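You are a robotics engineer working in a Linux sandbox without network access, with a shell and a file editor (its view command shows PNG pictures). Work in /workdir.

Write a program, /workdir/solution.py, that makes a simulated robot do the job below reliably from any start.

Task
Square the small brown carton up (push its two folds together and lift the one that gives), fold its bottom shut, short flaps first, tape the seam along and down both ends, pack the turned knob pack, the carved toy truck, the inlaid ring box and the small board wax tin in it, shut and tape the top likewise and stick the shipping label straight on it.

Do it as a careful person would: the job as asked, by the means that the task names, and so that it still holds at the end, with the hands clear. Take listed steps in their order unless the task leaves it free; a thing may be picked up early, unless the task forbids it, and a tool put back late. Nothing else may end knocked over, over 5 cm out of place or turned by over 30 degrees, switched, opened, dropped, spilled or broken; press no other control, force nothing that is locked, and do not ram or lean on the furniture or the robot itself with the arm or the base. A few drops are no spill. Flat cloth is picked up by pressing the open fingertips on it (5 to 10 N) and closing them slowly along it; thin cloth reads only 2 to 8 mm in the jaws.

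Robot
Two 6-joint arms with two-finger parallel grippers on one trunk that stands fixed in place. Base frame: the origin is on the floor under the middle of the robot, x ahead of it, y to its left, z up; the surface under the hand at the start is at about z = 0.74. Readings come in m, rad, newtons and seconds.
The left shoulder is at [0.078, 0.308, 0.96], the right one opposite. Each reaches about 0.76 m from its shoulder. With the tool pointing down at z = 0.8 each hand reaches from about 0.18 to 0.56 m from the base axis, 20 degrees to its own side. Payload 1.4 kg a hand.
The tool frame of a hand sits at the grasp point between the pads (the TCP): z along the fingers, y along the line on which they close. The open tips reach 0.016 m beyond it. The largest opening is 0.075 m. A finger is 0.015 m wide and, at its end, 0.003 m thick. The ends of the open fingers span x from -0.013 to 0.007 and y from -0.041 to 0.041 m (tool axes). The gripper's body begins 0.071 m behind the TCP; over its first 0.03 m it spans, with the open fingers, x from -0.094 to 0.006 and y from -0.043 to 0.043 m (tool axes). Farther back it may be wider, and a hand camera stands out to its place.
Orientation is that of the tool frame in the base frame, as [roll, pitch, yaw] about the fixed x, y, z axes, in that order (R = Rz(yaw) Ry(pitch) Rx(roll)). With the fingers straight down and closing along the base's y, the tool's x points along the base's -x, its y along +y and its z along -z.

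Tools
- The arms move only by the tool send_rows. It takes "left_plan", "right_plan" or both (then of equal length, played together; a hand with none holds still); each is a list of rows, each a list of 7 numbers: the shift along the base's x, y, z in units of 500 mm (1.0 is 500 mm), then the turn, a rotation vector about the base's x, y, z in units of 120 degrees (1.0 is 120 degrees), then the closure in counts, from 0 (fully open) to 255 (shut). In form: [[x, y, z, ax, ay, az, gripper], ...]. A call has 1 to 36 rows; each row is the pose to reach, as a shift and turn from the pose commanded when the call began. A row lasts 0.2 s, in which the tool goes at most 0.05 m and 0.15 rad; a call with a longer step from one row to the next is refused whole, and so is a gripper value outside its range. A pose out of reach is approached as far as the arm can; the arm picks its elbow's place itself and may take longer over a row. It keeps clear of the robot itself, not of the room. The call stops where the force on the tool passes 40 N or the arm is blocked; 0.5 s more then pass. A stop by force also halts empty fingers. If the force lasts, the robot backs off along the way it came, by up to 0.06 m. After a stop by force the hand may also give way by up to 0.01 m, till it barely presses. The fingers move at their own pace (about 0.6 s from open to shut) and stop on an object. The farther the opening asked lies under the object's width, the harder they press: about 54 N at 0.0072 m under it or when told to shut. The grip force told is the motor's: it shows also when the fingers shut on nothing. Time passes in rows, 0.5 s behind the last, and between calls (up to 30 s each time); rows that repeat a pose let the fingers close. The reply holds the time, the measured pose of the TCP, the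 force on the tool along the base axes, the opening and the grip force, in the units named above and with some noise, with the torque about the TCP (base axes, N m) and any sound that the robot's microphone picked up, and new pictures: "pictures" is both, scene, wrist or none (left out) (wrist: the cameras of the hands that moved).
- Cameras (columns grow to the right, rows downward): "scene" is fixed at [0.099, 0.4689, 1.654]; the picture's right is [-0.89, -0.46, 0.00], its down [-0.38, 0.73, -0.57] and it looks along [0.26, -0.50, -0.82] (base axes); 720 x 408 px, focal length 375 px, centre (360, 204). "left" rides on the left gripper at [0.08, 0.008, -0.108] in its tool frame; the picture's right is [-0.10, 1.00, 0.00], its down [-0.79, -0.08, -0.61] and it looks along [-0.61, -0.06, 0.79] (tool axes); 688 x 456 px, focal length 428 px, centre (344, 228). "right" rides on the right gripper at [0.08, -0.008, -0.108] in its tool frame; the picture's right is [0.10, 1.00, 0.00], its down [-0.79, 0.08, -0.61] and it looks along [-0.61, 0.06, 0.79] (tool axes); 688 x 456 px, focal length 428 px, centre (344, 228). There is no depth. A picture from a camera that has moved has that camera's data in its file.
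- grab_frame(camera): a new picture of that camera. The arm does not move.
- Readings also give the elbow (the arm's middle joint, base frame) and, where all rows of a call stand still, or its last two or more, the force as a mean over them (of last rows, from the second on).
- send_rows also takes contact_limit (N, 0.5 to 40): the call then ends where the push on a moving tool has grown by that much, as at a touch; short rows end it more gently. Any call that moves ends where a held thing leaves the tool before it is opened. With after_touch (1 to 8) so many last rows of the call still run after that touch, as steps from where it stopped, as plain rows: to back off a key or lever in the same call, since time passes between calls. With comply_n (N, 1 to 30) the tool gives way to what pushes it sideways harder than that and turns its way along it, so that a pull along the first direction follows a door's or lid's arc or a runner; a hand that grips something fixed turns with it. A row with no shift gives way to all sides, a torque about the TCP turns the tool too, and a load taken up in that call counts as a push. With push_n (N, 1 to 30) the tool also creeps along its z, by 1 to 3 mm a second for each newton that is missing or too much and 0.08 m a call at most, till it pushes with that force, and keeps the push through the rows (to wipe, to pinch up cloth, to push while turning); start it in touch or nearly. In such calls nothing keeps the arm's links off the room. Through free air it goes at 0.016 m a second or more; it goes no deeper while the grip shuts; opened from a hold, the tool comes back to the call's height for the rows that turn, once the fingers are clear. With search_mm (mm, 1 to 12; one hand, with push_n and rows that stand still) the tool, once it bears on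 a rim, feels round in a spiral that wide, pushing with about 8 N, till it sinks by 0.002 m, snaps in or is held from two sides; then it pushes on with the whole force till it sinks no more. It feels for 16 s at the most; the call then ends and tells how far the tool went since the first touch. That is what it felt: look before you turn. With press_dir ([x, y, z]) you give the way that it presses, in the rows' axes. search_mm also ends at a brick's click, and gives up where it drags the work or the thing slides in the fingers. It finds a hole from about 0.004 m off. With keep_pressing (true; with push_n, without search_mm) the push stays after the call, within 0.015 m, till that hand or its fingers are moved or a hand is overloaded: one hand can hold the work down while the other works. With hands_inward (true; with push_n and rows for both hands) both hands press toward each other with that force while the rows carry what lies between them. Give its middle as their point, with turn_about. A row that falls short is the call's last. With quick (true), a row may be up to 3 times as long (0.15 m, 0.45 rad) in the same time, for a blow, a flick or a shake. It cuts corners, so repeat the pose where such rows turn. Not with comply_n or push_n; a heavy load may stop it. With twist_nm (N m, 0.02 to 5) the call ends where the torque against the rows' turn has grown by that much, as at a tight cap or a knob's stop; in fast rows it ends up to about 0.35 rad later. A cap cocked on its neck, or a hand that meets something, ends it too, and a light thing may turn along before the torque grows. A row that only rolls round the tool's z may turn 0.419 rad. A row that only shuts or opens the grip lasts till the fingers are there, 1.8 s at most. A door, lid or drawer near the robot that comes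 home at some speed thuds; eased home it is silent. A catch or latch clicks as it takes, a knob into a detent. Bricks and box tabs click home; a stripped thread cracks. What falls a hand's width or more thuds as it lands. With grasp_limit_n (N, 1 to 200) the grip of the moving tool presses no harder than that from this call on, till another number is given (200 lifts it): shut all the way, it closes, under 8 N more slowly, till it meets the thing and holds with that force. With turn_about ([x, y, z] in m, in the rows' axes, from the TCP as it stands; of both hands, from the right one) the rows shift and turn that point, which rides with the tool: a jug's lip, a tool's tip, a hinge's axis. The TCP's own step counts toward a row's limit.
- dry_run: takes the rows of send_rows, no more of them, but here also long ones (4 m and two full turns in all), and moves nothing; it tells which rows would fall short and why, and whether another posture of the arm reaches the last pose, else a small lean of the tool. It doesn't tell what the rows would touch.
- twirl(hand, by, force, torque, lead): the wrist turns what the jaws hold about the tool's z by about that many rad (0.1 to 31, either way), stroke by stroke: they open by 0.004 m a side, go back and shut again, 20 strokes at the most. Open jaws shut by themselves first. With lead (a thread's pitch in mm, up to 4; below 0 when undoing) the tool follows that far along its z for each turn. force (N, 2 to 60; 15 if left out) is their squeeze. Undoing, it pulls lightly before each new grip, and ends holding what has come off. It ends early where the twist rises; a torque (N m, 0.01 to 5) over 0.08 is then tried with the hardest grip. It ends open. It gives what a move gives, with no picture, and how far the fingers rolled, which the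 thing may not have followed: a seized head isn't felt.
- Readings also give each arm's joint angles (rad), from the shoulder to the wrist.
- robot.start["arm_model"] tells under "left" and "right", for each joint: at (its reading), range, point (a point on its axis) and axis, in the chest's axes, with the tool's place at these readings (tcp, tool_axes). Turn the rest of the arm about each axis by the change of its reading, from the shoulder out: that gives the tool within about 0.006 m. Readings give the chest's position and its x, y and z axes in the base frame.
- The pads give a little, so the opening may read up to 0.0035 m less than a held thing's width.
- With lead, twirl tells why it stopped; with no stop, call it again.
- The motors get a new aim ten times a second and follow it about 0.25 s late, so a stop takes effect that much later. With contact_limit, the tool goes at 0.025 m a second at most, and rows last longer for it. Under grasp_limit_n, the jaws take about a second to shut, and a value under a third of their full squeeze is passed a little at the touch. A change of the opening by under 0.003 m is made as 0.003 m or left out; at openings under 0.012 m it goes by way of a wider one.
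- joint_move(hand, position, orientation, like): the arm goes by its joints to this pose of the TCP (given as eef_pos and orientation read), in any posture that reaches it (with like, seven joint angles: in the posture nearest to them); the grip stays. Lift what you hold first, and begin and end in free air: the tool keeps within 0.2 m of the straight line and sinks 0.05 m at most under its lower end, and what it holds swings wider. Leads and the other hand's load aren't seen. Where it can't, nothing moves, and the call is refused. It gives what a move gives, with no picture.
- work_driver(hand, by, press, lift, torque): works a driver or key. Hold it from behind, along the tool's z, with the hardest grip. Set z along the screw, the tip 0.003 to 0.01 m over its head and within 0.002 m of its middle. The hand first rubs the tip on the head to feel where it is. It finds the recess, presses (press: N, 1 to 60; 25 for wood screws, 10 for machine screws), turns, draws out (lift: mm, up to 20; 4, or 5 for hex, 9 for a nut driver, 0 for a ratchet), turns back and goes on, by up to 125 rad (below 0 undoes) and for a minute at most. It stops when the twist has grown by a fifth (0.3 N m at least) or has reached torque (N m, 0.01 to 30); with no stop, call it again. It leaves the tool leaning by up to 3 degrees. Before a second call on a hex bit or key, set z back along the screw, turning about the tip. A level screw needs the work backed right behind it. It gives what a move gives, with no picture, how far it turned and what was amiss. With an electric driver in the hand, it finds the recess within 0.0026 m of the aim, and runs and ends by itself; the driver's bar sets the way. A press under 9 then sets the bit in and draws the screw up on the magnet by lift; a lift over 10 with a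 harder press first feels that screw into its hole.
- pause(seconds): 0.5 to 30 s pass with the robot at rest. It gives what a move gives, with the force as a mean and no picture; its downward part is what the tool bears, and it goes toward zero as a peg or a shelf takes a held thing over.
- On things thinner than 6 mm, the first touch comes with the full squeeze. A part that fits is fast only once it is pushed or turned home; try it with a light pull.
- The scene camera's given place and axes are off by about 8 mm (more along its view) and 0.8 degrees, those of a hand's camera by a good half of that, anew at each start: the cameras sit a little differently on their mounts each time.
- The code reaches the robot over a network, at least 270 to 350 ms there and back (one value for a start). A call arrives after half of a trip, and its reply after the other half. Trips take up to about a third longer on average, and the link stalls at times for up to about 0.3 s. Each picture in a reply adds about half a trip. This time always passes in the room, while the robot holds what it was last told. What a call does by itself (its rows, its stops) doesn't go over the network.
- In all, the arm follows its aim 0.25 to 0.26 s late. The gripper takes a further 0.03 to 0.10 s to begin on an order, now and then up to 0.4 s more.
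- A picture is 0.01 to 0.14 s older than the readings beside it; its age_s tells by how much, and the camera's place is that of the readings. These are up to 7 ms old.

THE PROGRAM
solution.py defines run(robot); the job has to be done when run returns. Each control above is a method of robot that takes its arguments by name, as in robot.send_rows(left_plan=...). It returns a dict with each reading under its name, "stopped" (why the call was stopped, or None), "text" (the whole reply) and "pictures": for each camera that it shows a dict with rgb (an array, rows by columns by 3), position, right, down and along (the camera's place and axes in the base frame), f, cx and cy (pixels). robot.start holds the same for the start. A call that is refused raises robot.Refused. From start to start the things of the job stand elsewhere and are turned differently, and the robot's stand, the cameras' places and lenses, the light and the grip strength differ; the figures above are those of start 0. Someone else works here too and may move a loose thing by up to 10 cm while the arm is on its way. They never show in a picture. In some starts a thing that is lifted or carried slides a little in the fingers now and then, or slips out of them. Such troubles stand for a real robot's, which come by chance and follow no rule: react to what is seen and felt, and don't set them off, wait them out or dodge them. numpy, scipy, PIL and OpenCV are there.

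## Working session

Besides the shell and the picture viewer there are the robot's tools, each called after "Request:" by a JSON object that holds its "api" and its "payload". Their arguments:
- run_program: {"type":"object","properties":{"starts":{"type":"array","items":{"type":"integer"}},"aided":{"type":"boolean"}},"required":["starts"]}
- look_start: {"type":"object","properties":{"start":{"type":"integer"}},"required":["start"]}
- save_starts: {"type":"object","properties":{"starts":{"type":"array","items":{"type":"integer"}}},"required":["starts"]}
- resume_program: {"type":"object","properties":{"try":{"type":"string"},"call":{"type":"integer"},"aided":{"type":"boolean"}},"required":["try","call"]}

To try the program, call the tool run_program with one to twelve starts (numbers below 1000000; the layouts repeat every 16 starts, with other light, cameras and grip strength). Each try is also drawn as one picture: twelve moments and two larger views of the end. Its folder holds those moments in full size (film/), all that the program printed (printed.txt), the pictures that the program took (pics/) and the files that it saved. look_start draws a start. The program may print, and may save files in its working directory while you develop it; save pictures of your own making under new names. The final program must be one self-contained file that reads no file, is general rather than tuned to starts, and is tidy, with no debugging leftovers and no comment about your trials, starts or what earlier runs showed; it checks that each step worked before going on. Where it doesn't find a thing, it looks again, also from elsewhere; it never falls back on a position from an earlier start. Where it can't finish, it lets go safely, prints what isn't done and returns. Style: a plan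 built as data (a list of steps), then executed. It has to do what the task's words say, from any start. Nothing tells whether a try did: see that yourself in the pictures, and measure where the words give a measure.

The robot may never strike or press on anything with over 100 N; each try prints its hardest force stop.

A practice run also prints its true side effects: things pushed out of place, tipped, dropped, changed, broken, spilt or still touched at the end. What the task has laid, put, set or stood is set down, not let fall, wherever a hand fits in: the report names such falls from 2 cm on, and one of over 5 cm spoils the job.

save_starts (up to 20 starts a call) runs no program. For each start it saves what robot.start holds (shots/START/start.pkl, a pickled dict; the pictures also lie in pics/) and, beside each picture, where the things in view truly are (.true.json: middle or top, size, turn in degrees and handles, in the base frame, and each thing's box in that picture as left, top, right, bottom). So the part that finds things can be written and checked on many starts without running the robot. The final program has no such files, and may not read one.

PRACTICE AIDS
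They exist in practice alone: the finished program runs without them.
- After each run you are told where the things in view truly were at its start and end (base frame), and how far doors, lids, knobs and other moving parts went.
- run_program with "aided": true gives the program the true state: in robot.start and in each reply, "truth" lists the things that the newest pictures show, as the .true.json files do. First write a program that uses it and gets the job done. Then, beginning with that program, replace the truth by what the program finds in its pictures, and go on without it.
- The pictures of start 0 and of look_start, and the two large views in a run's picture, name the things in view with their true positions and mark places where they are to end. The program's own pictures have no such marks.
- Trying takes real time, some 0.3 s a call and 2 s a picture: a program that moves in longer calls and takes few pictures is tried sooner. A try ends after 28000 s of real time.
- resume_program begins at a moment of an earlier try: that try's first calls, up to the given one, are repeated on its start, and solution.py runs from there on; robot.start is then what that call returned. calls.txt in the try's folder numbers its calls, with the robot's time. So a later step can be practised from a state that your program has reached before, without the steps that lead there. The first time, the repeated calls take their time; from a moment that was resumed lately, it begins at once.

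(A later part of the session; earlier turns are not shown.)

```bash
cd /workdir && git add -A >/dev/null 2>&1; git commit -qm "wip" ; wc -l fin/*.py && cat tools/b.sh && cat src/devtail.py && ls
```

```text
  192 fin/a_kin.py
  204 fin/b_bot.py
   71 fin/c_things.py
  265 fin/d_see.py
  129 fin/e_find.py
  265 fin/f_holds.py
  178 fin/g_job.py
  126 fin/h_carry.py
  124 fin/i_carton.py
   57 fin/j_seal.py
    3 fin/z_plan.py
 1614 total
#!/bin/bash
# b.sh FIRST LAST TRACE [resume run] [extra file]
cd /workdir; cat fin/*.py src/devtail.py $5 > solution.py; echo "FIRST, LAST, TRACE, RESUME = $1, $2, [$3], '$4'" >> solution.py; python3 -m py_compile solution.py

# ======== dev
import pickle, time
def fmt(v, k=0): return '[' + ' '.join(f'{x:.{k}f}' for x in v) + ']'
def _slim(v):
    w = copy.copy(v)
    for k in ('light', 'strength', 'hue', 'brown', 'hidden'): vars(w).pop(k, None)
    return w
class Dev(Job):
    n = 0; T = {}; trace = False; shots = []
    def call(s, name, **a):
        r = Job.call(s, name, **a); s.n += 1
        if r.get('truth'): s.T = {**s.T, **{t['name'].replace('small brown ', ''): t for t in r['truth']}}
        if r.get('stopped') or 'out of reach' in r.get('text', ''): print(f'  #{s.n} NOTE', str(r['stopped'])[:90], [l[:120] for l in r['text'].split('\n') if 'reach' in l])
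        s.heard = [l for l in r.get('text', '').split('\n') if l.startswith('heard')]
        if s.heard and not s.trace: print(f'  #{s.n}', *s.heard)
        return r
    def move(s, ways, **k):
        ok = Job.move(s, ways, **k)
        if s.trace and not any(w.joints for ws in ways.values() for w in (ws if isinstance(ws, list) else [ws])): s.say({h: (w[-1] if isinstance(w, list) else w).pt for h, w in ways.items()})
        return ok
    def log(s, c, share, views):
        s.views = views; o = f'  see #{s.n} {fmt(c.spot * V(1000, 1000, 1))} {share:.2f} n{len(views)}'
        if c.skew > 20: o += f' sk{c.skew:.0f} {fmt(c.upper)}'
        if 'carton' in s.T:
            t = s.T['carton']; m = panels(c.middle, c.skew, c.upper, c.lower)
            k = min((0, 2), key=lambda k: norm(m[3 * k][0] - t['centre'])); o += f" err{fmt((m[3 * k][0] - t['centre']) @ c.frame.R * 1000)}{wrap(c.spot[2] - t['yaw'], 180):.0f}"
        print(o)
    def log_layout(s, plans): a = s.layout; print('  layout', *[fmt(x * [1000, 1000, 1]) for x in (a.flat, a.standing, a.tipping)], fmt([p.left_over for p in plans], 1))
    def log_hold(s, h): print(' ', type(h).__name__, ' '.join(f'{getattr(h, n):.{0 if abs(c[1]) > 1 else 2}f}' for n, c in h.CHOICES.items()), f'| {h.left_over:.1f}')
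    def log_choice(s, name, b): print(f'  {name} #{s.n} {b[0]:.1f}', *((b[1], f'tilt{deg(math.acos(-b[2].R[2, 2])):.0f}', fmt(s.spots[name] * V(1000, 1000, 1)), fmt(b[3] * V(1000, 1000, 1))) if len(b) > 1 else ()))
    def log_text(s, t): print(' ', t)
    def say(s, pts):
        o = f'#{s.n}'; at = s.carton.frame
        for h, pt in pts.items():
            a = s.arms[h]; o += f" {h[0]}{fmt(at.local(a.pose(pt)[0]))} F{fmt(a.exerts(pt) @ at.R)}" + (f' g{a.gap:.0f}' if 0.5 < a.gap < 73 else '')
        print(o, s.state(), *s.heard)
    def state(s):
        T = s.T
        o = ' '.join(f"{''.join(w[0] for w in n.split()[1:-1])}{'W' if 'wall' in n else ''}={t['now']:.0f}" for n, t in sorted(T.items()) if 'now' in t and abs(t['now']) >= 1.5 and n not in ('carton back wall', 'carton right wall') and (s.carton.lower.min() < 45 or 'bottom' not in n))
        if 'carton' in T: o += f" c{fmt(V(*T['carton']['centre']) * 1000)}{T['carton']['yaw']:.0f}/{T['carton']['tilt']}"
        return o
def _enc(o):
    if isinstance(o, (Arm, Eyes, Carton, Frame, Way, View, Hold)): return ('@', type(o).__name__, {k: _enc(v) for k, v in vars(_slim(o) if isinstance(o, View) else o).items() if k != 'bot'})
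    if isinstance(o, dict): return {k: _enc(v) for k, v in o.items()}
    if isinstance(o, (list, tuple)): return type(o)(map(_enc, o))
    return o
def _dec(o):
    if isinstance(o, tuple) and len(o) == 3 and isinstance(o[0], str) and o[0] == '@':
        x = object.__new__(globals()[o[1]]); vars(x).update(_dec(o[2])); return x
    if isinstance(o, dict): return {k: _dec(v) for k, v in o.items()}
    if isinstance(o, (list, tuple)): return type(o)(map(_dec, o))
    return o
def save_state(job, path, views=False):
    pickle.dump(_enc({k: v for k, v in vars(job).items() if k not in ('robot', 'reply', 'left', 'right', 'trace') and (views or k != 'views')}), open(path, 'wb'))
def load_state(path, robot=None):
    job = Dev(robot) if robot else object.__new__(Dev)
    vars(job).update(_dec(pickle.load(open(path, 'rb')))); job.eyes.bot = job; job.left, job.right = job.arms['left'], job.arms['right']
    if robot:
        for a in job.arms.values(): a.take(robot.start)
    return job
def run(robot):
    import traceback
    job = load_state(f'/workdir/runs/{RESUME}/s{FIRST}.pkl', robot) if RESUME else Dev(robot)
    for k, (what, step, *args) in enumerate(PLAN):
        if not FIRST <= k <= LAST: continue
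        job.trace = k in TRACE; t = time.process_time()
        try: step(job, *args)
        except Exception as e:
            print(f'FAILED {k} {what} #{job.n}:', e if isinstance(e, Trouble) else traceback.format_exc()[-900:]); save_state(job, 'fail.pkl', True); return
        save_state(job, f's{k + 1}.pkl', True); vars(job).pop('views', None)
        print(f'{k} {what} #{job.n} t{job.reply.get("time_s", 0):.0f} cpu{time.process_time() - t:.0f}', job.state() if job.trace else '')
__pycache__
fin
pics
runs
shots
solution.py
src
start0
toolsbash: git: command not found
```

```bash
cd /workdir && cat fin/a_kin.py fin/b_bot.py
```

```text
"""Squares up a flat carton, shuts and tapes its bottom, packs it, shuts and tapes its top and labels it.

The work is listed in PLAN at the end of the file. Lengths are metres in the base frame. Places on a
thing are millimetres in that thing's Frame, and angles that are written out are degrees.
"""
import copy
import itertools
import math

import cv2
import numpy as np
from numpy.linalg import norm
from scipy.optimize import least_squares
from scipy.sparse.csgraph import dijkstra
from scipy.spatial.transform import Rotation

rad, deg = math.radians, math.degrees


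class Trouble(Exception):
    """A step cannot go on."""


# ---------------------------------------------------------------- geometry

def V(*a): return np.array(a, float)
def unit(v): return np.asarray(v, float) / norm(v)
def rotv(v): return cv2.Rodrigues(np.asarray(v, float))[0]
def logR(R): return Rotation.from_matrix(R).as_rotvec()
def sin(a): return math.sin(rad(a))
def cos(a): return math.cos(rad(a))
def heading(v): return deg(math.atan2(v[1], v[0]))
def wrap(a, period=360): return (a + period / 2) % period - period / 2
def Rx(a): c, s = cos(a), sin(a); return np.array([[1, 0, 0], [0, c, -s], [0, s, c]])
def Ry(a): c, s = cos(a), sin(a); return np.array([[c, 0, s], [0, 1, 0], [-s, 0, c]])
def Rz(a): c, s = cos(a), sin(a); return np.array([[c, -s, 0], [s, c, 0], [0, 0, 1]])


TABLE = 0.74
ZERO, UP, LEVEL = V(0, 0, 0), V(0, 0, 1), np.eye(3)
DOWN = np.diag(V(-1, 1, -1))
SIGNS = np.array(list(itertools.product((-1, 1), repeat=3)), float)
BALL = np.array([unit(v) for v in itertools.product((-1, 0, 1), repeat=3) if any(v)])


class Frame:
    """A place and a turn. Called with millimetres along its axes, it gives that point in the base frame."""

    def __init__(self, origin, R): self.origin, self.R = V(*origin), R
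    def __call__(self, x=0, y=0, z=0): return self.origin + self.R @ V(x, y, z) / 1000
    def along(self, x=0, y=0, z=0): return self.R @ V(x, y, z)
    def local(self, p): return (p - self.origin) @ self.R * 1000
    def box(self, middle, size, turn=LEVEL): return self(*middle), self.R @ turn, V(*size) / 2000
    def spot(self): return V(*self.origin[:2], heading(self.R[:, 0]))


def on_table(x, y, yaw=0): return Frame((x, y, TABLE), Rz(yaw))
def shifted(spot, x=0, y=0, turn=0): return V(*on_table(*spot)(x, y)[:2], spot[2] + turn)


def corners(boxes):
    """The eight corners of each box. A box is its middle, its axes and its half sizes."""
    return np.array([c + (SIGNS * h) @ A.T for c, A, h in boxes])


def outside(X, half):
    """The signed distance of points from a box about the origin."""
    d = np.abs(X) - half
    return np.sqrt((np.maximum(d, 0) ** 2).sum(-1)) + np.minimum(d.max(-1), 0)


def distance(X, boxes):
    """How far each point stays from the nearest of the boxes."""
    if not boxes: return np.ones(len(X))
    c, A, h = map(np.array, zip(*boxes))
    return outside((X - c[:, None]) @ A, h[:, None]).min(0)


def skin(boxes, gap=0.025):
    """Points along the edges of boxes."""
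    return np.vstack([np.linspace(C[i], C[j], int(norm(C[i] - C[j]) / gap) + 2) for C in corners(boxes) for i, j in EDGES])


EDGES = [(i, j) for i in range(8) for j in range(i) if bin(i ^ j).count('1') == 1]

# ---------------------------------------------------------------- the arms

HANDS = ('left', 'right')
SIDE = {'left': 1, 'right': -1}
OTHER = {'left': 'right', 'right': 'left'}
Q_LOW = V(-2.583, -1.536, 0.035, -1.536, 0.035, -2.059)
Q_HIGH = V(3.019, 2.059, 3.054, 1.536, 3.107, 2.059)
UPPER, FORE, FORE_UP, WRIST = 0.264, math.hypot(0.245, 0.06), math.atan2(0.06, 0.245), 0.074
WRIST_TO_TCP = V(0.044, 0, 0.1663)
TIP = V(-0.002, 0, 0.016)                       # the end of the shut fingers, in the tool frame
STIFF = V(65, 65, 65, 12, 10, 10)               # N m per rad by which a joint trails its aim
DRAG = V(4.5, 10, 8.5, 7.5, 6, 7) / 1000        # rad by which friction holds a joint back
SHELF = (V(-0.1, 0, 0.8335), LEVEL, V(0.265, 0.42, 0.0115))
MAST = (V(-0.3, 0, 0.8), LEVEL, V(0.268, 0.074, 0.45))
HULL = np.array([(x, side * y, z, r) for x, y, z, r in (      # the hand as the robot sees it when it keeps clear of itself
    (-40, 0, -115, 25), (-112, 0, -128, 17), (-78, 47, -45, 13), (-8, 49, -37, 12), (-47, 71, -100, 10), (88, 0, -109, 16),
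    (44, 0, -133, 9), (-49, 27, -5, 9), (3, 29, 13, 8)) for side in {1, -1 if y else 1}]) / 1000


def shoulder(hand): return V(0.06, 0.3 * SIDE[hand], 0.96)


def tool(az=0, tilt=0, roll=0):
    """The tool leaning by tilt from straight down so that it points towards az, then rolled."""
    return Rz(az) @ Ry(-tilt) @ DOWN @ Rz(roll)


def chain(hand, q):
    """The tool's place and turn, and a point on each joint's axis with that axis."""
    s, base = SIDE[hand], shoulder(hand)
    Z = Rz(-s * deg(q[0])); start = base + Z[:, 0] * 0.02
    elbow = start + Z @ V(math.sin(q[1]), 0, math.cos(q[1])) * UPPER
    a = q[1] + q[2] - math.pi / 2
    wrist = elbow + Z @ V(math.cos(a - FORE_UP), 0, -math.sin(a - FORE_UP)) * FORE
    A = Z @ Ry(deg(a + q[3]) - 90); B = A @ Rx(s * (deg(q[4]) - 90)); R = B @ Rz(s * deg(q[5])) @ DOWN
    ball = wrist - A[:, 2] * WRIST
    return (ball + R @ WRIST_TO_TCP, R, np.array([base, start, elbow, wrist, ball, ball]),
            np.array([V(0, 0, -s), Z[:, 1], Z[:, 1], Z[:, 1], s * A[:, 0], s * B[:, 2]]))


def fk(hand, q): return chain(hand, q)[:2]


def jacobian(hand, q, pt=ZERO):
    """How the tool point pt moves with each joint."""
    p, R, points, axes = chain(hand, q)
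    return np.cross(axes, p + R @ pt - points).T


def ik(hand, p, R):
    """Joint angles, and the margin in rad to the nearest limit (negative: out of reach)."""
    s = SIDE[hand]; w = p - R @ WRIST_TO_TCP - shoulder(hand)
    yaw = math.atan2(w[1], w[0]); M = Rz(-deg(yaw)) @ R @ DOWN
    swing = -math.asin(max(-1, min(1, M[1, 2]))); pitch = math.atan2(M[0, 2], M[2, 2])
    x = math.hypot(w[0], w[1]) - 0.02 + WRIST * math.sin(pitch); z = w[2] + WRIST * math.cos(pitch)
    d = math.hypot(x, z)
    bend = math.acos(max(-1, min(1, (d * d - UPPER ** 2 - FORE ** 2) / (2 * UPPER * FORE))))
    lift = math.atan2(x, z) - math.atan2(FORE * math.sin(bend), UPPER + FORE * math.cos(bend))
    q = V(-s * yaw, lift, bend + FORE_UP, pitch - lift - bend - FORE_UP + math.pi, s * swing + math.pi / 2,
          s * math.atan2(M[1, 0], M[1, 1]))
    return q, min((q - Q_LOW).min(), (Q_HIGH - q).min(), (UPPER + FORE - d - 0.01) * 6)


def balls(hand, q):
    """The arm as balls: their middles and radii."""
    p, R, P, _ = chain(hand, q)
    arm = [P[2], 0.55 * P[2] + 0.45 * P[3], 0.22 * P[2] + 0.78 * P[3], P[3], P[4]]
    return np.vstack([arm, p + HULL[:, :3] @ R.T]), np.r_[0.04, 0.05, 0.04, 0.045, 0.036, HULL[:, 3]]


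def leeway(hand, X, r):
    """How far an arm's balls stay from the robot's own body, beyond the gap that the robot keeps."""
    post = outside(X - shoulder(hand) + UP * 0.08, UP * 0.08) - 0.057
    return (np.minimum(distance(X, [SHELF, MAST]), post) - r).min() - 0.011


def apart(X, r, Y, s):
    """How far two arms' balls stay from each other, beyond the gap that the robot keeps."""
    return (norm(X[:, None] - Y, axis=2) - r[:, None] - s).min() - 0.016


def finger_points(gap, side):
    """Points on the skin of one finger, in the tool frame."""
    P = []
    for back in (0, 10, 20, 32, 44, 56, 70, 87):
        flare = min(3 + 0.18 * min(back, 20) + 0.65 * max(back - 20, 0), 30)
        for x in np.linspace(-max(9, 8 + back * 0.98), 6, 2 + back // 20):
            P += [(x, side * (gap * 500 + y), 16 - back) for y in (0, flare)]
    return np.array(P) / 1000


PALM = np.array([(x, y, z) for z in (-71, -101) for x in np.linspace(-94, 6, 6) for y in (-43, -22, 0, 22, 43)]
                + [(-44 + 31 * cos(a), 31 * sin(a), z) for z in (-120, -145, -170) for a in range(0, 360, 45)]
                + [(x, 0, -128 + x / 8) for x in (0, 20, 40, 60)]
                + [(80 + x, y, -108 + z) for x in (-18, 18) for y in (-22, 22) for z in (-22, 8)]) / 1000
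FINGER, FINGER_SIDE = np.vstack([finger_points(0, -1), finger_points(0, 1)]), np.repeat((-1, 1), len(finger_points(0, 1)))


def hand_points(gap):
    """Points on the skin of a hand, in the tool frame."""
    return np.vstack([FINGER + np.outer(FINGER_SIDE, V(0, gap / 2, 0)), PALM])


def counts(gap):
    """The closure that gives this opening, in mm."""
    return int(round(np.interp(gap, (0, 16.6, 27, 40, 45.6, 51, 61, 75), (255, 200, 160, 120, 100, 80, 50, 0))))

# ---------------------------------------------------------------- moving

class Way:
    """A waypoint: the tool point pt at p, the tool turned to R, the fingers gap mm open, exerting the force F at pt.

    None keeps what is. With joints, the way there is straight in joint angles rather than in space.
    """

    def __init__(self, p=None, R=None, gap=None, F=ZERO, pt=TIP, joints=False):
        self.p, self.R, self.gap, self.F, self.pt, self.joints = p, R, gap, V(*F), pt, joints

    def but(self, **changes):
        other = copy.copy(self); vars(other).update(changes)
        return other

    def back(self, mm, up=0):
        """The same, drawn back along the tool and raised, without force."""
        return self.but(p=self.p + (UP * up - self.R[:, 2] * mm) / 1000, F=ZERO)

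    def solve(self, hand): return ik(hand, self.p - self.R @ self.pt, self.R)


def joint_way(hand, q, gap=None): return Way(*fk(hand, q), gap, pt=ZERO, joints=True)


class Arm:
    """One arm: where it is meant to be, and the aim that puts it there in spite of soft joints and friction."""

    def __init__(self, hand, reply):
        self.hand = hand
        self.offset = np.zeros(6)       # true joint angles less the readings
        self.take(reply); self.reset(); self.release()
        self.opening = 75 if self.gap > 70 else 0

    def take(self, reply):
        self.read = V(*reply[self.hand + '_eef_pos']), Rotation.from_euler('xyz', reply[self.hand + '_orientation']).as_matrix()
        self.q_read = ik(self.hand, *self.read)[0]
        self.gap = reply[self.hand + '_finger_gap'] * 1000

    def reset(self):
        self.sent, self.q = self.read, self.q_read + self.offset
        self.slip, self.trim, self.push = np.zeros((3, 6))

    def release(self):
        self.load = None                # where a held weight acts, in the tool frame, and that weight
        self.held = np.zeros((0, 3))    # points on a held thing, in the tool frame

    def pose(self, pt=TIP):
        p, R = fk(self.hand, self.q_read + self.offset)
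        return p + R @ pt, R

    def goal(self, pt=TIP):
        p, R = fk(self.hand, self.q)
        return Way(p + R @ pt, R, pt=pt)

    def give(self, q, pt, F): return jacobian(self.hand, q, pt).T @ F / STIFF

    def exerts(self, pt=TIP):
        """The force that the hand exerts at pt, from how far the joints trail their aim."""
        q = self.q_read + self.offset
        trail = ik(self.hand, *self.sent)[0] - self.q_read - self.slip * DRAG
        if self.load: trail -= self.give(q, self.load[0], UP * self.load[1])
        return np.linalg.lstsq(jacobian(self.hand, q, pt).T / (STIFF * DRAG)[:, None], trail / DRAG, rcond=None)[0]

    def solve(self, p, R, pt):
        q = ik(self.hand, p - R @ pt, R)[0]
        if norm(fk(self.hand, q)[0] + R @ pt - p) > 1e-4 or (q - self.offset < Q_LOW).any() or (q - self.offset > Q_HIGH).any():
            raise Trouble(f'the {self.hand} arm cannot reach {np.round(p, 3)}')
        return q

    def ends(self, way):
        now = self.goal(way.pt)
        return now.p, now.R, now.p if way.p is None else way.p, now.R if way.R is None else way.R

    def count(self, way, step, turn):
        p0, R0, p1, R1 = self.ends(way)
        joints = abs(self.solve(p1, R1, way.pt) - self.q).max()
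        return math.ceil(max(norm(p1 - p0) * 1000 / step, norm(logR(R1 @ R0.T)) / turn, joints / turn, 1) - 1e-6)

    def rows(self, way, n):
        p0, R0, p1, R1 = self.ends(way); turn = logR(R1 @ R0.T)
        q0, q1 = self.q, self.solve(p1, R1, way.pt)
        push0, push1 = self.push, self.give(q1, way.pt, way.F)
        if way.gap is not None: self.opening = way.gap
        rows = []
        for k in np.arange(1, n + 1) / n:
            q = q0 + (q1 - q0) * k if way.joints else self.solve(p0 + (p1 - p0) * k, rotv(turn * k) @ R0, way.pt)
            self.slip = np.clip(self.slip + (q - self.q) / 0.003, -1, 1)
            self.trim = self.trim * np.exp(-abs(q - self.q) / 0.015)
            self.q, self.push = q, push0 + (push1 - push0) * k
            aim = q - self.offset + self.slip * DRAG + self.push + self.trim
            if self.load: aim += self.give(q, self.load[0], UP * self.load[1])
            rows.append((*fk(self.hand, np.clip(aim, Q_LOW + 0.003, Q_HIGH - 0.003)), counts(self.opening)))
        return rows


def clearance(hand, q, points, boxes, other=None):
    """How far an arm stays from the table and the boxes; the robot's own parts count with a 15 mm bonus."""
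    p, R = fk(hand, q); X, r = balls(hand, q); P = p + points @ R.T
    own = min(leeway(hand, X, r), apart(X, r, *other) if other else 1)
    return min(own + 0.015, P[:, 2].min() - TABLE, distance(P, boxes).min(), (distance(X[:5], boxes) - r[:5]).min())


class Bot:
    """Both arms, and the calls that move them."""

    def __init__(self, robot):
        self.robot, self.reply = robot, robot.start
        self.arms = {hand: Arm(hand, robot.start) for hand in HANDS}
        self.left, self.right = self.arms.values()
        self.rng = np.random.default_rng(0)

    def call(self, name, **args):
        self.reply = getattr(self.robot, name)(**args)
        if 'left_eef_pos' in self.reply:
            for arm in self.arms.values(): arm.take(self.reply)
        return self.reply

    def move(self, ways, step=30, turn=0.12, hold=0, **options):
        """Plays each hand's waypoints together, in rows of step mm. False where the robot stopped them."""
        ways = {self.arms[h]: w if isinstance(w, list) else [w] for h, w in ways.items()}
        rows, before = {a: [] for a in ways}, {a: dict(vars(a)) for a in ways}
        try:
            for k in range(max(map(len, ways.values()))):
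                now = {a: w[k] for a, w in ways.items() if k < len(w)}
                n = max(a.count(w, step, turn) for a, w in now.items())
                for a in ways: rows[a] += a.rows(now[a], n) if a in now else rows[a][-1:] * n
        except Trouble:
            for a in ways: vars(a).update(before[a])
            raise
        short = [{a: (*a.sent, 0) for a in ways}]
        for row in zip(*rows.values()):
            pairs = {a: (p0, R0, p - p0, logR(R @ R0.T), grip) for (a, (p0, R0, _)), (p, R, grip) in zip(short[-1].items(), row)}
            n = math.ceil(max(max(norm(d) / 0.048, norm(t) / 0.145, 0.001) for _, _, d, t, _ in pairs.values()))
            short += [{a: (p + d * j / n, rotv(t * j / n) @ R, grip) for a, (p, R, d, t, grip) in pairs.items()} for j in range(1, n + 1)]
        short = short[1:] + short[-1:] * hold
        for k in range(0, len(short), 36):
            part = short[k:k + 36]
            plans = {a.hand + '_plan': [[*map(float, (p - a.sent[0]) / 0.5), *map(float, logR(R @ a.sent[1].T) / rad(120)), grip]
                                        for p, R, grip in (row[a] for row in part)] for a in ways}
            self.call('send_rows', **plans, **options)
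            if self.reply['stopped'] or 'out of reach' in self.reply['text']:
                for a in self.arms.values() if self.reply['stopped'] else ways: a.reset()
                return False
            for a in ways: a.sent = part[-1][a][:2]
        return True

    def settle(self, *hands, within=1.5, tries=2):
        """Takes out what is left between goal and readings, in free air."""
        for _ in range(tries):
            off = [a for a in map(self.arms.get, hands) if norm(a.pose()[0] - a.goal().p) > within / 1000]
            if not off: return
            for a in off:
                miss = a.q - a.q_read - a.offset
                miss *= abs(miss) > 0.002
                slip = np.where(miss == 0, a.slip, np.sign(miss))
                a.trim, a.slip = a.trim + miss * (0.5 + 0.5 * (slip * a.slip > 0.5)), slip
            self.move({a.hand: Way() for a in off}, hold=1)

    def route(self, hand, goal, gap, boxes, wanted):
        """Joint postures that lead a hand to the posture goal, clear of the boxes and of the other arm."""
        arm = self.arms[hand]; other = balls(OTHER[hand], self.arms[OTHER[hand]].q)
        points = np.vstack([hand_points(gap / 1000), hand_points(arm.gap / 1000)[:len(FINGER)], arm.held])
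        ends = [(fk(hand, q), clearance(hand, q, points, boxes, other)) for q in (arm.q, goal)]

        def free(q):
            p = fk(hand, q)[0]
            need = min([wanted] + [c - 0.004 + 0.15 * norm(p - p0) for (p0, _), c in ends])
            return clearance(hand, q, points, boxes, other) > need

        def open_between(a, b): return all(map(free, np.linspace(a, b, int(abs(b - a).max() / 0.045) + 3)[1:-1]))

        if open_between(arm.q, goal): return [goal]
        nodes, blocked, passed = [arm.q, goal], set(), set()
        for spread in (0.03, 0.08, 0.15, 0.25):
            for _ in range(40):
                (p, R), _ = ends[self.rng.integers(2)]
                k = self.rng.uniform(0.3, 1.5) * spread
                q, margin = ik(hand, p + (UP - R[:, 2] * self.rng.uniform() + self.rng.normal(size=3) * 0.5) * k,
                               rotv(self.rng.normal(size=3) * k * 2) @ R)
                for q in (q, q + (goal - arm.q) * self.rng.uniform(-0.6, 0.6) * (self.rng.random(6) < 0.5)):
                    if margin > 0.08 and (q > Q_LOW + 0.08).all() and (q < Q_HIGH - 0.08).all() and free(q): nodes.append(q)
            Q = np.array(nodes); cost = norm((Q[:, None] - Q) * V(1, 1, 1, 0.6, 0.6, 0.4), axis=2) + 0.1
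            for _ in range(120):
                for i, j in blocked: cost[i, j] = cost[j, i] = 0
                length, came = dijkstra(cost, indices=1, return_predecessors=True)
                if np.isinf(length[0]): break
                path = [0]
                while path[-1] != 1: path.append(came[path[-1]])
                for edge in zip(path, path[1:]):
                    if edge not in passed and not open_between(*Q[list(edge)]): blocked.add(edge); break
                    passed.add(edge)
                else:
                    return list(Q[path[1:]])
        raise Trouble(f'the {hand} hand finds no free way')

    def travel(self, hand, way, boxes, turn=0.13):
        """Takes a hand through free air to a waypoint."""
        arm = self.arms[hand]; gap = arm.opening if way.gap is None else way.gap
        for wanted in (0.025, 0.045, 0.06):
            path = self.route(hand, arm.solve(way.p, way.R, way.pt), gap, boxes, wanted)
            if self.move({hand: [joint_way(hand, q, gap) for q in path]}, step=45, turn=turn, hold=1): return
            if self.reply['stopped']: break
        raise Trouble(f'the {hand} hand was stopped on its way')
```

```bash
cd /workdir && cat fin/c_things.py fin/f_holds.py
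```

```text
# ---------------------------------------------------------------- the things

BOARD, FLAP = 3.5, 75.5                 # the card's thickness and a flap's length, mm
LENGTH, WIDTH, HEIGHT = 220, 150, 101   # the carton inside, mm
GOODS = {'knob pack': (80, 48, 36), 'toy truck': (92, 44, 38), 'ring box': (52, 52, 38), 'wax tin': (56, 56, 30)}
LABEL, LABEL_HEIGHT, LEAFLET_LEAN = (76, 114, 0.2), 75, 35
ROLL, ROLLER = V(40, 8, 29), V(151, -52, 29)    # the tape roll's and the roller's middles in the gun's frame
GUN_GRIP = Frame((-0.055, -0.018, 0.025), tool(180, -12))       # the tool's place on the gun while it tapes


def panels(frame, skew, upper, lower):
    """The carton's twelve panels as boxes, about the middle of its walls: x along the seam, z along the tube.

    Walls and flaps go round from the long wall at -y; a flap is 0 degrees open and 90 shut.
    """
    slant = V(cos(skew), sin(skew), 0) * WIDTH / 2; long = V(LENGTH / 2, 0, 0)
    folds = [-long - slant, long - slant, long + slant, -long + slant]; boxes = []
    for k in range(4):
        a, b = folds[k], folds[(k + 1) % 4]
        width = norm(b - a); u = (b - a) / width; inward = V(-u[1], u[0], 0)
        half = HEIGHT / 2 - BOARD * (k % 2)
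        boxes.append(frame.box((a + b - inward * BOARD) / 2, (width, BOARD, 2 * half), np.c_[u, inward, UP]))
        for end, angle in ((1, upper[k]), (-1, lower[k])):
            out, under = UP * end * cos(angle) + inward * sin(angle), inward * cos(angle) - UP * end * sin(angle)
            boxes.append(frame.box((a + b + out * FLAP - under * BOARD) / 2 + UP * end * half,
                                   (width - 2 * BOARD, BOARD, FLAP), np.c_[u, under, out]))
    return boxes


class Carton:
    """The carton's state. Its frame lies on the table: under the lower long wall's middle while the carton
    lies (the upper end then points along -y), and under the carton's middle while it stands."""

    def __init__(self, spot, lying=True, skew=2, upper=(0, 0, 0, 0), lower=(0, 0, 0, 0)):
        self.spot, self.lying, self.skew, self.upper, self.lower = V(*spot), lying, skew, V(*upper), V(*lower)

    def but(self, **changes): return Carton(**{**vars(self), **changes})

    @property
    def frame(self): return on_table(*self.spot)

    @property
    def rim(self):
        """The height of the long flaps' upper hinges while it stands, mm."""
        return HEIGHT + (BOARD if self.lower.min() > 45 else FLAP)

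    @property
    def middle(self):
        at = self.frame
        if self.lying: return Frame(at(WIDTH / 2 * cos(self.skew), 0, BOARD + WIDTH / 2 * sin(self.skew)), at.R @ Rx(90))
        return Frame(at(0, 0, self.rim - HEIGHT / 2), at.R)

    def boxes(self): return panels(self.middle, self.skew, self.upper, self.lower)


def block(size, middle): return V(*middle) + SIGNS * size / 2
def disc(r, z, x=0, y=0): return np.array([(x + r * cos(a), y + r * sin(a), z) for a in range(0, 360, 15)])
def gun_boxes(at): return [at.box(ROLL, (100, 100, 58)), at.box((-85, -18, 27), (140, 30, 34)), at.box((125, -35, 29), (80, 60, 58))]


GUN_SKIN = np.vstack([disc(r, z, *c[:2])[::k] for r, c, k in ((55, ROLL, 2), (12, ROLLER, 4)) for z in (0, 58)] + [block((140, 24, 34), (-85, -18, 27))])


def shape(name, spot):
    """A thing's boxes where it stands at spot (x, y and yaw)."""
    at = on_table(*spot)
    if name == 'gun': return gun_boxes(at)
    if name == 'feeder': return [at.box((0, 26, 37.5), (120, 118, 75)), at.box((0, 0, LABEL_HEIGHT), LABEL)]
    if name == 'leaflet': return [at.box((110, 0, 124), (30, 520, 330), Ry(LEAFLET_LEAN))]
    return [at.box((0, 0, GOODS[name][2] / 2), GOODS[name])]


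# ---------------------------------------------------------------- how the hands stand to the work

def lack(have, want, unit_of_lack):
    """By how much values fall short of what is wanted, as one number."""
    return norm(np.maximum(want - np.asarray(have), 0)) / unit_of_lack


def between(a, b, share): return a + (b - a) * share


class Room:
    """What a piece of work has to keep clear of: boxes, and the table's near edge."""

    def __init__(self, boxes, near): self.boxes, self.near = boxes, near
    def keeps(self, points, mm): return lack(distance(points, self.boxes), mm / 1000, 0.006)
    def bears(self, points, mm): return lack(np.asarray(points)[..., 0], self.near + mm / 1000, 0.005)

    def strain(self, ways, work=(), mm=7):
        """What stands against the hands being at these waypoints, with the boxes of the work about them."""
        strain, arms = [], []
        for hand, way in ways.items():
            q, margin = way.solve(hand)
            give = jacobian(hand, q, way.pt).T @ way.F / STIFF
            X, r = balls(hand, q); arms += [X, r]
            points = hand_points(way.gap / 1000)
            P = way.p + (points[points[:, 2] < -0.01] - way.pt) @ way.R.T
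            strain += [lack(np.r_[margin, q + give - Q_LOW, Q_HIGH - q - give], 0.16, 0.05), lack(-abs(give), -0.14, 0.02),
                       lack(leeway(hand, X, r), 0.014, 0.005), lack(X[3:5, 0], 0.1, 0.015), lack(P[:, 2], TABLE + 0.008, 0.004),
                       self.keeps(P, 15), lack(distance(P, work), mm / 1000, 0.004),
                       lack(distance(X[:5], [*self.boxes, *work]) - r[:5], 0.015, 0.005)]
        return strain + ([lack(apart(*arms), 0.012, 0.005)] if len(ways) == 2 else [])


class Sweep(Room):
    """Gathers the points near the table that a piece of work passes through."""

    def __init__(self, *holds):
        super().__init__([], 0)
        self.points = np.zeros((0, 3))
        for hold in holds: hold.strains(self)

    def keeps(self, points, mm):
        self.points = np.vstack([self.points, points[points[:, 2] < TABLE + 0.09]])
        return 0


class Hold:
    """The hands' waypoints for one piece of work. CHOICES is what is free in them: a likely value and a spread each."""
    CHOICES = {}

    def __init__(self, x, **given):
        vars(self).update(zip(self.CHOICES, x), choices=x, **given)

    @classmethod
    def suited(cls, room, start=(), **given):
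        """The choices that strain the arms least; .left_over tells what strain remains."""
        likely, spread = np.array(list(cls.CHOICES.values()), float).T
        first = (np.r_[start, likely[len(start):]] - likely) / spread + 0.3
        fit = least_squares(lambda u: np.r_[cls(likely + u * spread, **given).strains(room), 0.5 * u], first, max_nfev=25, ftol=0.005)
        hold = cls(likely + fit.x * spread, **given)
        hold.left_over = fit.fun[:-len(likely)].max()
        return hold


class Dragging(Hold):
    """Both fingertips press on the flat carton and slide it towards the spot goal, 40 degrees at a time."""
    CHOICES = dict(way_x=(0, 0.04), way_y=(0, 0.04), way_yaw=(0, 12), left_x=(-30, 40), left_y=(20, 40), left_tilt=(18, 6), left_roll=(0, 30),
                   right_x=(140, 40), right_y=(-20, 40), right_tilt=(8, 8), right_roll=(0, 30))

    @property
    def part(self): return 1 / math.ceil(abs(self.goal[2] - self.carton.spot[2]) / 40 + 0.01)

    def spot(self, share):
        bulge = V(self.way_x, self.way_y, self.way_yaw) * 4 * share * (1 - share)
        return shifted(between(shifted(self.carton.spot, 75), shifted(self.goal, 75), share) + bulge, -75)

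    def press(self, hand, share, up=0, force=ZERO):
        x, y, tilt, roll = (getattr(self, f'{hand}_{part}') for part in ('x', 'y', 'tilt', 'roll'))
        p = on_table(*self.spot(share))(x, y, 2 * BOARD + up)
        return Way(p, tool(heading(p - shoulder(hand)), tilt, roll), 0, force)

    def strains(self, room):
        tips = V((self.left_x, self.left_y), (self.right_x, self.right_y))
        strain = [lack(-outside(tips - V(75, 0), V(185, 122)), 25, 5), lack(norm(tips[0] - tips[1]), 150, 15), lack((-self.left_tilt, -self.right_tilt), -28, 2)]
        for share in np.linspace(0, 1, 7)[1:]:
            carton = self.carton.but(spot=self.spot(share))
            strain += [room.keeps(skin(carton.boxes(), 0.04), 15), room.bears(carton.frame(75), 60)]
        for share, up in ((0, 30), (0, 0), (self.part / 2, 0), (self.part, 0), (self.part, 30)):
            ways = {hand: self.press(hand, share, up, V(0, 0, -7)) for hand in HANDS}
            strain += room.strain(ways) + [room.bears([way.p for way in ways.values()], 25)]
        return strain


class Squaring(Hold):
    """The left fingertip pins the lower layer of the flat carton; the right one lifts the far fold and pushes it over."""
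    CHOICES = dict(pin_x=(-25, 18), az=(75, 10), tilt=(35, 3), fold_az=(180, 12), fold_tilt=(29, 3))
    FOLD_Y, OVER = -45, 150

    def pin(self, y, z, push=0):
        at = self.carton.frame
        return Way(at(self.pin_x, y, z), at.R @ tool(self.az, self.tilt, self.az + 3), 0, -UP * push)

    def fold(self, angle, push=0, out=0):
        at = self.carton.frame; R = at.R @ Ry(-angle)
        r, under = np.interp(angle, (0, 90), (148, 137)) + out, np.interp(angle, (0, 6, 60), (1.5, 7.4, 4))
        force = at.along(-max(sin(angle), angle < 90), 0, cos(angle) * (0.5 if angle < 90 else 1)) * push
        return Way(at(110, self.FOLD_Y, BOARD) + R @ V(r, 0, -under) / 1000, at.R @ tool(self.fold_az, self.fold_tilt, self.fold_az - 90), 0, force)

    def strains(self, room):
        at, pin = self.carton.frame, self.pin(-124, 3, 10)
        strain = [room.bears([at(self.pin_x, -135), at(275, self.FOLD_Y)], 15), room.bears(at(0, 0), 60)]
        for angle in (2, 90, 120, self.OVER):
            boxes = self.carton.but(skew=angle).boxes()
            strain += room.strain({'left': pin, 'right': self.fold(angle, 3)}, boxes, 2) + [room.keeps(skin(boxes, 0.04), 15)]
        return strain


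class Raising(Hold):
    """The left hand pinches the lying carton's upper long flap and stands the carton up at the spot goal."""
    CHOICES = dict(x=(0, 25), az=(45, 8), dip=(18, 4), roll=(90, 5), yaw_share=(0.3, 0.3), way_x=(0, 0.04), way_y=(0, 0.04))

    def state(self, angle):
        """The frame of the carton's middle when it has been turned up by angle."""
        start, k = self.carton.middle, angle / 90
        x, y = between(start.origin[:2], self.goal[:2], k) + V(self.way_x, self.way_y) * 4 * k * (1 - k)
        yaw = between(self.carton.spot[2], self.goal[2], k + (self.yaw_share - 0.5) * 4 * k * (1 - k))
        height = self.carton.but(lying=False).rim - HEIGHT / 2
        return Frame(on_table(x, y)(0, 0, height * sin(angle) + 78.5 * cos(angle)), Rz(yaw) @ Rx(90 - angle))

    def pinch(self, angle, gap=0):
        middle, flap = self.state(angle), self.carton.upper[2]
        hinge = V(self.x + WIDTH / 2 * cos(self.carton.skew), WIDTH / 2 * sin(self.carton.skew) + BOARD / 2, HEIGHT / 2)
        bent = np.interp(angle, (0, 30, 90), (self.dip, 3, 0))
        return Way(middle(*hinge + 63 * V(0, -sin(flap), cos(flap)) * (angle == 0) + 63 * UP * (angle > 0)),
                   middle.R @ Rx(-90 - bent) @ tool(self.az, 90, self.roll), gap, pt=ZERO)

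    def strains(self, room):
        strain = []
        for angle in (0, 30, 60, 90):
            middle = self.state(angle); boxes = panels(middle, self.carton.skew, self.carton.upper, self.carton.lower)
            strain += room.strain({'left': self.pinch(angle)}, boxes[:7] + boxes[8:], 3)
            strain += [room.keeps(skin(boxes, 0.04), 20), room.bears(middle.origin, 60)]
        return strain + room.strain({'left': self.pinch(0, 40).back(60)}) + room.strain({'left': self.pinch(90, 40).back(45)})


class Folding(Hold):
    """Both hands push a pair of facing flaps in, so that their pushes on the light carton cancel."""

    def push(self, hand, angle, force=0, out=0):
        at, k = self.carton.frame, self.FLAPS[hand]
        R = at.R @ Rz(90 * k); reach = LENGTH / 2 if k % 2 else WIDTH / 2
        along, normal = V(0, sin(angle), cos(angle)), V(0, -cos(angle), sin(angle))
        hinge = V(self.shift * (1 if k < 2 else -1), -reach - BOARD / 2, self.carton.rim - BOARD * (k % 2))
        az, tilt, roll = (getattr(self, f'{hand}_{part}') for part in ('az', 'tilt', 'roll'))
        return Way(at.origin + R @ (hinge + along * self.r + normal * (3.5 + out)) / 1000, at.R @ tool(az, tilt, roll), 0, -force * R @ normal)

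    def folded(self, angle):
        return self.carton.but(upper=[angle if k in self.FLAPS.values() else a for k, a in enumerate(self.carton.upper)])

    def strains(self, room):
        boxes = self.carton.boxes()
        strain = [room.bears(corners(boxes[::3]).mean(1), 10), room.keeps(skin(boxes[::3], 0.04), 20)]
        for angle, out in ((0, 20), (70, 0), (self.DEEP, 0)):
            ways = {hand: self.push(hand, angle, 4, out) for hand in HANDS}
            strain += room.strain(ways, self.folded(angle).boxes(), 4)
        return strain


class ShortFolding(Folding):
    CHOICES = dict(shift=(-25, 8), r=(54, 3), left_az=(60, 30), left_tilt=(12, 8), left_roll=(-30, 30),
                   right_az=(120, 30), right_tilt=(12, 8), right_roll=(30, 30))
    FLAPS, DEEP = {'left': 3, 'right': 1}, 137


class LongFolding(Folding):
    CHOICES = dict(shift=(0, 20), r=(48, 3), left_az=(-30, 20), left_tilt=(25, 8), left_roll=(0, 30),
                   right_az=(90, 20), right_tilt=(35, 8), right_roll=(90, 30))
    FLAPS, DEEP = {'left': 2, 'right': 0}, 84


class Taping(Hold):
    """The right hand rolls the gun up the carton's +x wall, along the seam and down the other wall. The left hand
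    first keeps the long flaps shut, and then steadies the carton from beside the tape."""
    CHOICES = dict(rise=(80, 4), fall=(47, 2), shut_x=(-50, 12), shut_tilt=(22, 5), steady_x=(0, 25), steady_y=(48, 5),
                   steady_az=(-40, 25), steady_tilt=(22, 5), steady_roll=(0, 40))
    LEG, END = 68, LENGTH / 2 + BOARD + 12

    def roller(self, x, down, lean, force=ZERO):
        """The roller at x, down mm below where it rolls on the top, with the gun leaning up from the seam."""
        at = self.carton.frame
        return Way(at(x, 0, self.carton.rim + BOARD + 12 - down), at.R @ Ry(lean) @ Rx(90) @ GUN_GRIP.R, 0, at.R @ force,
                   GUN_GRIP.local(ROLLER / 1000) / 1000)

    def shut(self, up, gap, force=ZERO):
        at = self.carton.frame
        return Way(at(self.shut_x, 0, self.carton.rim + BOARD + up), at.R @ tool(0, self.shut_tilt), gap, at.R @ force)

    def steady(self, up, force=ZERO):
        at = self.carton.frame
        return Way(at(self.steady_x, self.steady_y, self.carton.rim + BOARD + up),
                   at.R @ tool(self.steady_az, self.steady_tilt, self.steady_roll), 0, at.R @ force)

    def gun(self, way):
        R = way.R @ GUN_GRIP.R.T
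        return Frame(way.p - R @ ROLLER / 1000, R)

    def strains(self, room):
        shut, steady, low = self.shut(0, 40, V(3, 0, -16)), self.steady(0, V(-3, 0, -16)), self.LEG + 12
        strain, boxes = room.strain({'left': self.shut(60, 75)}), self.carton.but(upper=[90] * 4).boxes()[::3]
        for left, right in ((shut, self.roller(self.END + 15, low, self.rise)), (shut, self.roller(self.END, low, self.rise, V(-5.5, 0, 0))),
                            (shut, self.roller(50, 0, self.rise - 6, V(0, 0, -6))), (None, self.roller(self.END, 0, self.rise, V(-5.5, 0, 0))),
                            (steady, self.roller(-self.END, 0, self.fall, V(5.5, 0, 0))), (steady, self.roller(-self.END, low, self.fall, V(5.5, 0, 0))),
                            (None, self.roller(-self.END - 50, -10, self.fall + 10))):
            gun = self.gun(right); points = gun.origin + GUN_SKIN @ gun.R.T / 1000
            strain += room.strain({'right': right}, boxes) + [room.keeps(points, 15)]
            if left: strain += room.strain({'left': left}, gun_boxes(gun), 12) + room.strain({'left': left, 'right': right})[-1:]
        return strain


class Tipping(Hold):
    """Both hands squeeze the closed end of the carton between their open fingers and lay it down at the spot goal."""
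    CHOICES = dict(lean=(45, 3), first=(50, 5), last=(-15, 5), way_x=(0, 0.04), way_y=(0, 0.04), way_yaw=(0, 15))

    def squeeze(self, hand, angle, force=0, out=0):
        s, k = SIDE[hand], angle / 90
        spot = self.carton.spot + V(self.way_x, self.way_y, self.way_yaw) * k
        at = on_table(*shifted(spot, 0, -48))
        R = at.R @ Rx(between(self.first, self.last, k)) @ tool(90 - 90 * s, self.lean, -90 * s)
        z = 126 * sin(angle) + 120 * cos(angle) + 12 * sin(2 * angle)
        finger = TIP - V(0, 0.0375, 0) * np.sign(R[:, 1] @ at.along(s))
        return Way(at(-s * (113.5 + out), 0, z), R, 75, at.along(s * force), finger)

    def strains(self, room):
        walls = self.carton.boxes()[::3]
        return [room.bears(corners(walls).mean(1), 10), room.keeps(skin(walls, 0.04), 20)] + [s for angle, out in ((0, 25), (0, 0), (45, 0), (90, 0), (90, 25))
                for s in room.strain({hand: self.squeeze(hand, angle, 7 * (out == 0), out) for hand in HANDS})]


class Arrangement(Hold):
    """Where the carton lies to be squared, where it stands to be shut and taped, and where it is laid down."""
    PARTS = (Squaring, Raising, ShortFolding, LongFolding, Taping, ShortFolding, LongFolding, Taping, Tipping, Raising)
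    CHOICES = dict(flat_x=(0.44, 0.04), flat_y=(-0.1, 0.04), flat_yaw=(-85, 12), x=(0.42, 0.04), y=(-0.12, 0.04), yaw=(-35, 12),
                   tip_x=(0.42, 0.04), tip_y=(-0.1, 0.04), tip_yaw=(-80, 12),
                   **{f'{k} {name}': choice for k, part in enumerate(PARTS) for name, choice in part.CHOICES.items()})

    def __init__(self, x, **given):
        super().__init__(x, **given)
        self.flat, self.standing = V(self.flat_x, self.flat_y, self.flat_yaw), V(self.x, self.y, self.yaw)
        self.tipping = V(self.tip_x, self.tip_y, self.tip_yaw)

    def holds(self):
        shut, ends = V(90, 90, 90, 90), V(0, 85, 0, 85)
        inverted, upright = Carton(self.standing, False, 90), Carton(self.standing, False, 90, lower=shut)
        cartons = (Carton(self.flat), Carton(self.flat, skew=87), inverted, inverted.but(upper=ends), inverted, upright,
                   upright.but(upper=ends), upright, inverted.but(spot=self.tipping, upper=shut),
                   Carton(shifted(self.tipping, 0, -10), skew=90, lower=shut))
        for k, (part, carton) in enumerate(zip(self.PARTS, cartons)):
            x = [getattr(self, f'{k} {name}') for name in part.CHOICES]
            yield (k, *x, *carton.spot, *self.standing * (part is Raising)), part(x, carton=carton, goal=self.standing)

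    def strains(self, room):
        for key, hold in self.holds():
            if key not in self.known: self.known[key] = hold.strains(room)
        return [s for key, _ in self.holds() for s in self.known[key]]
```

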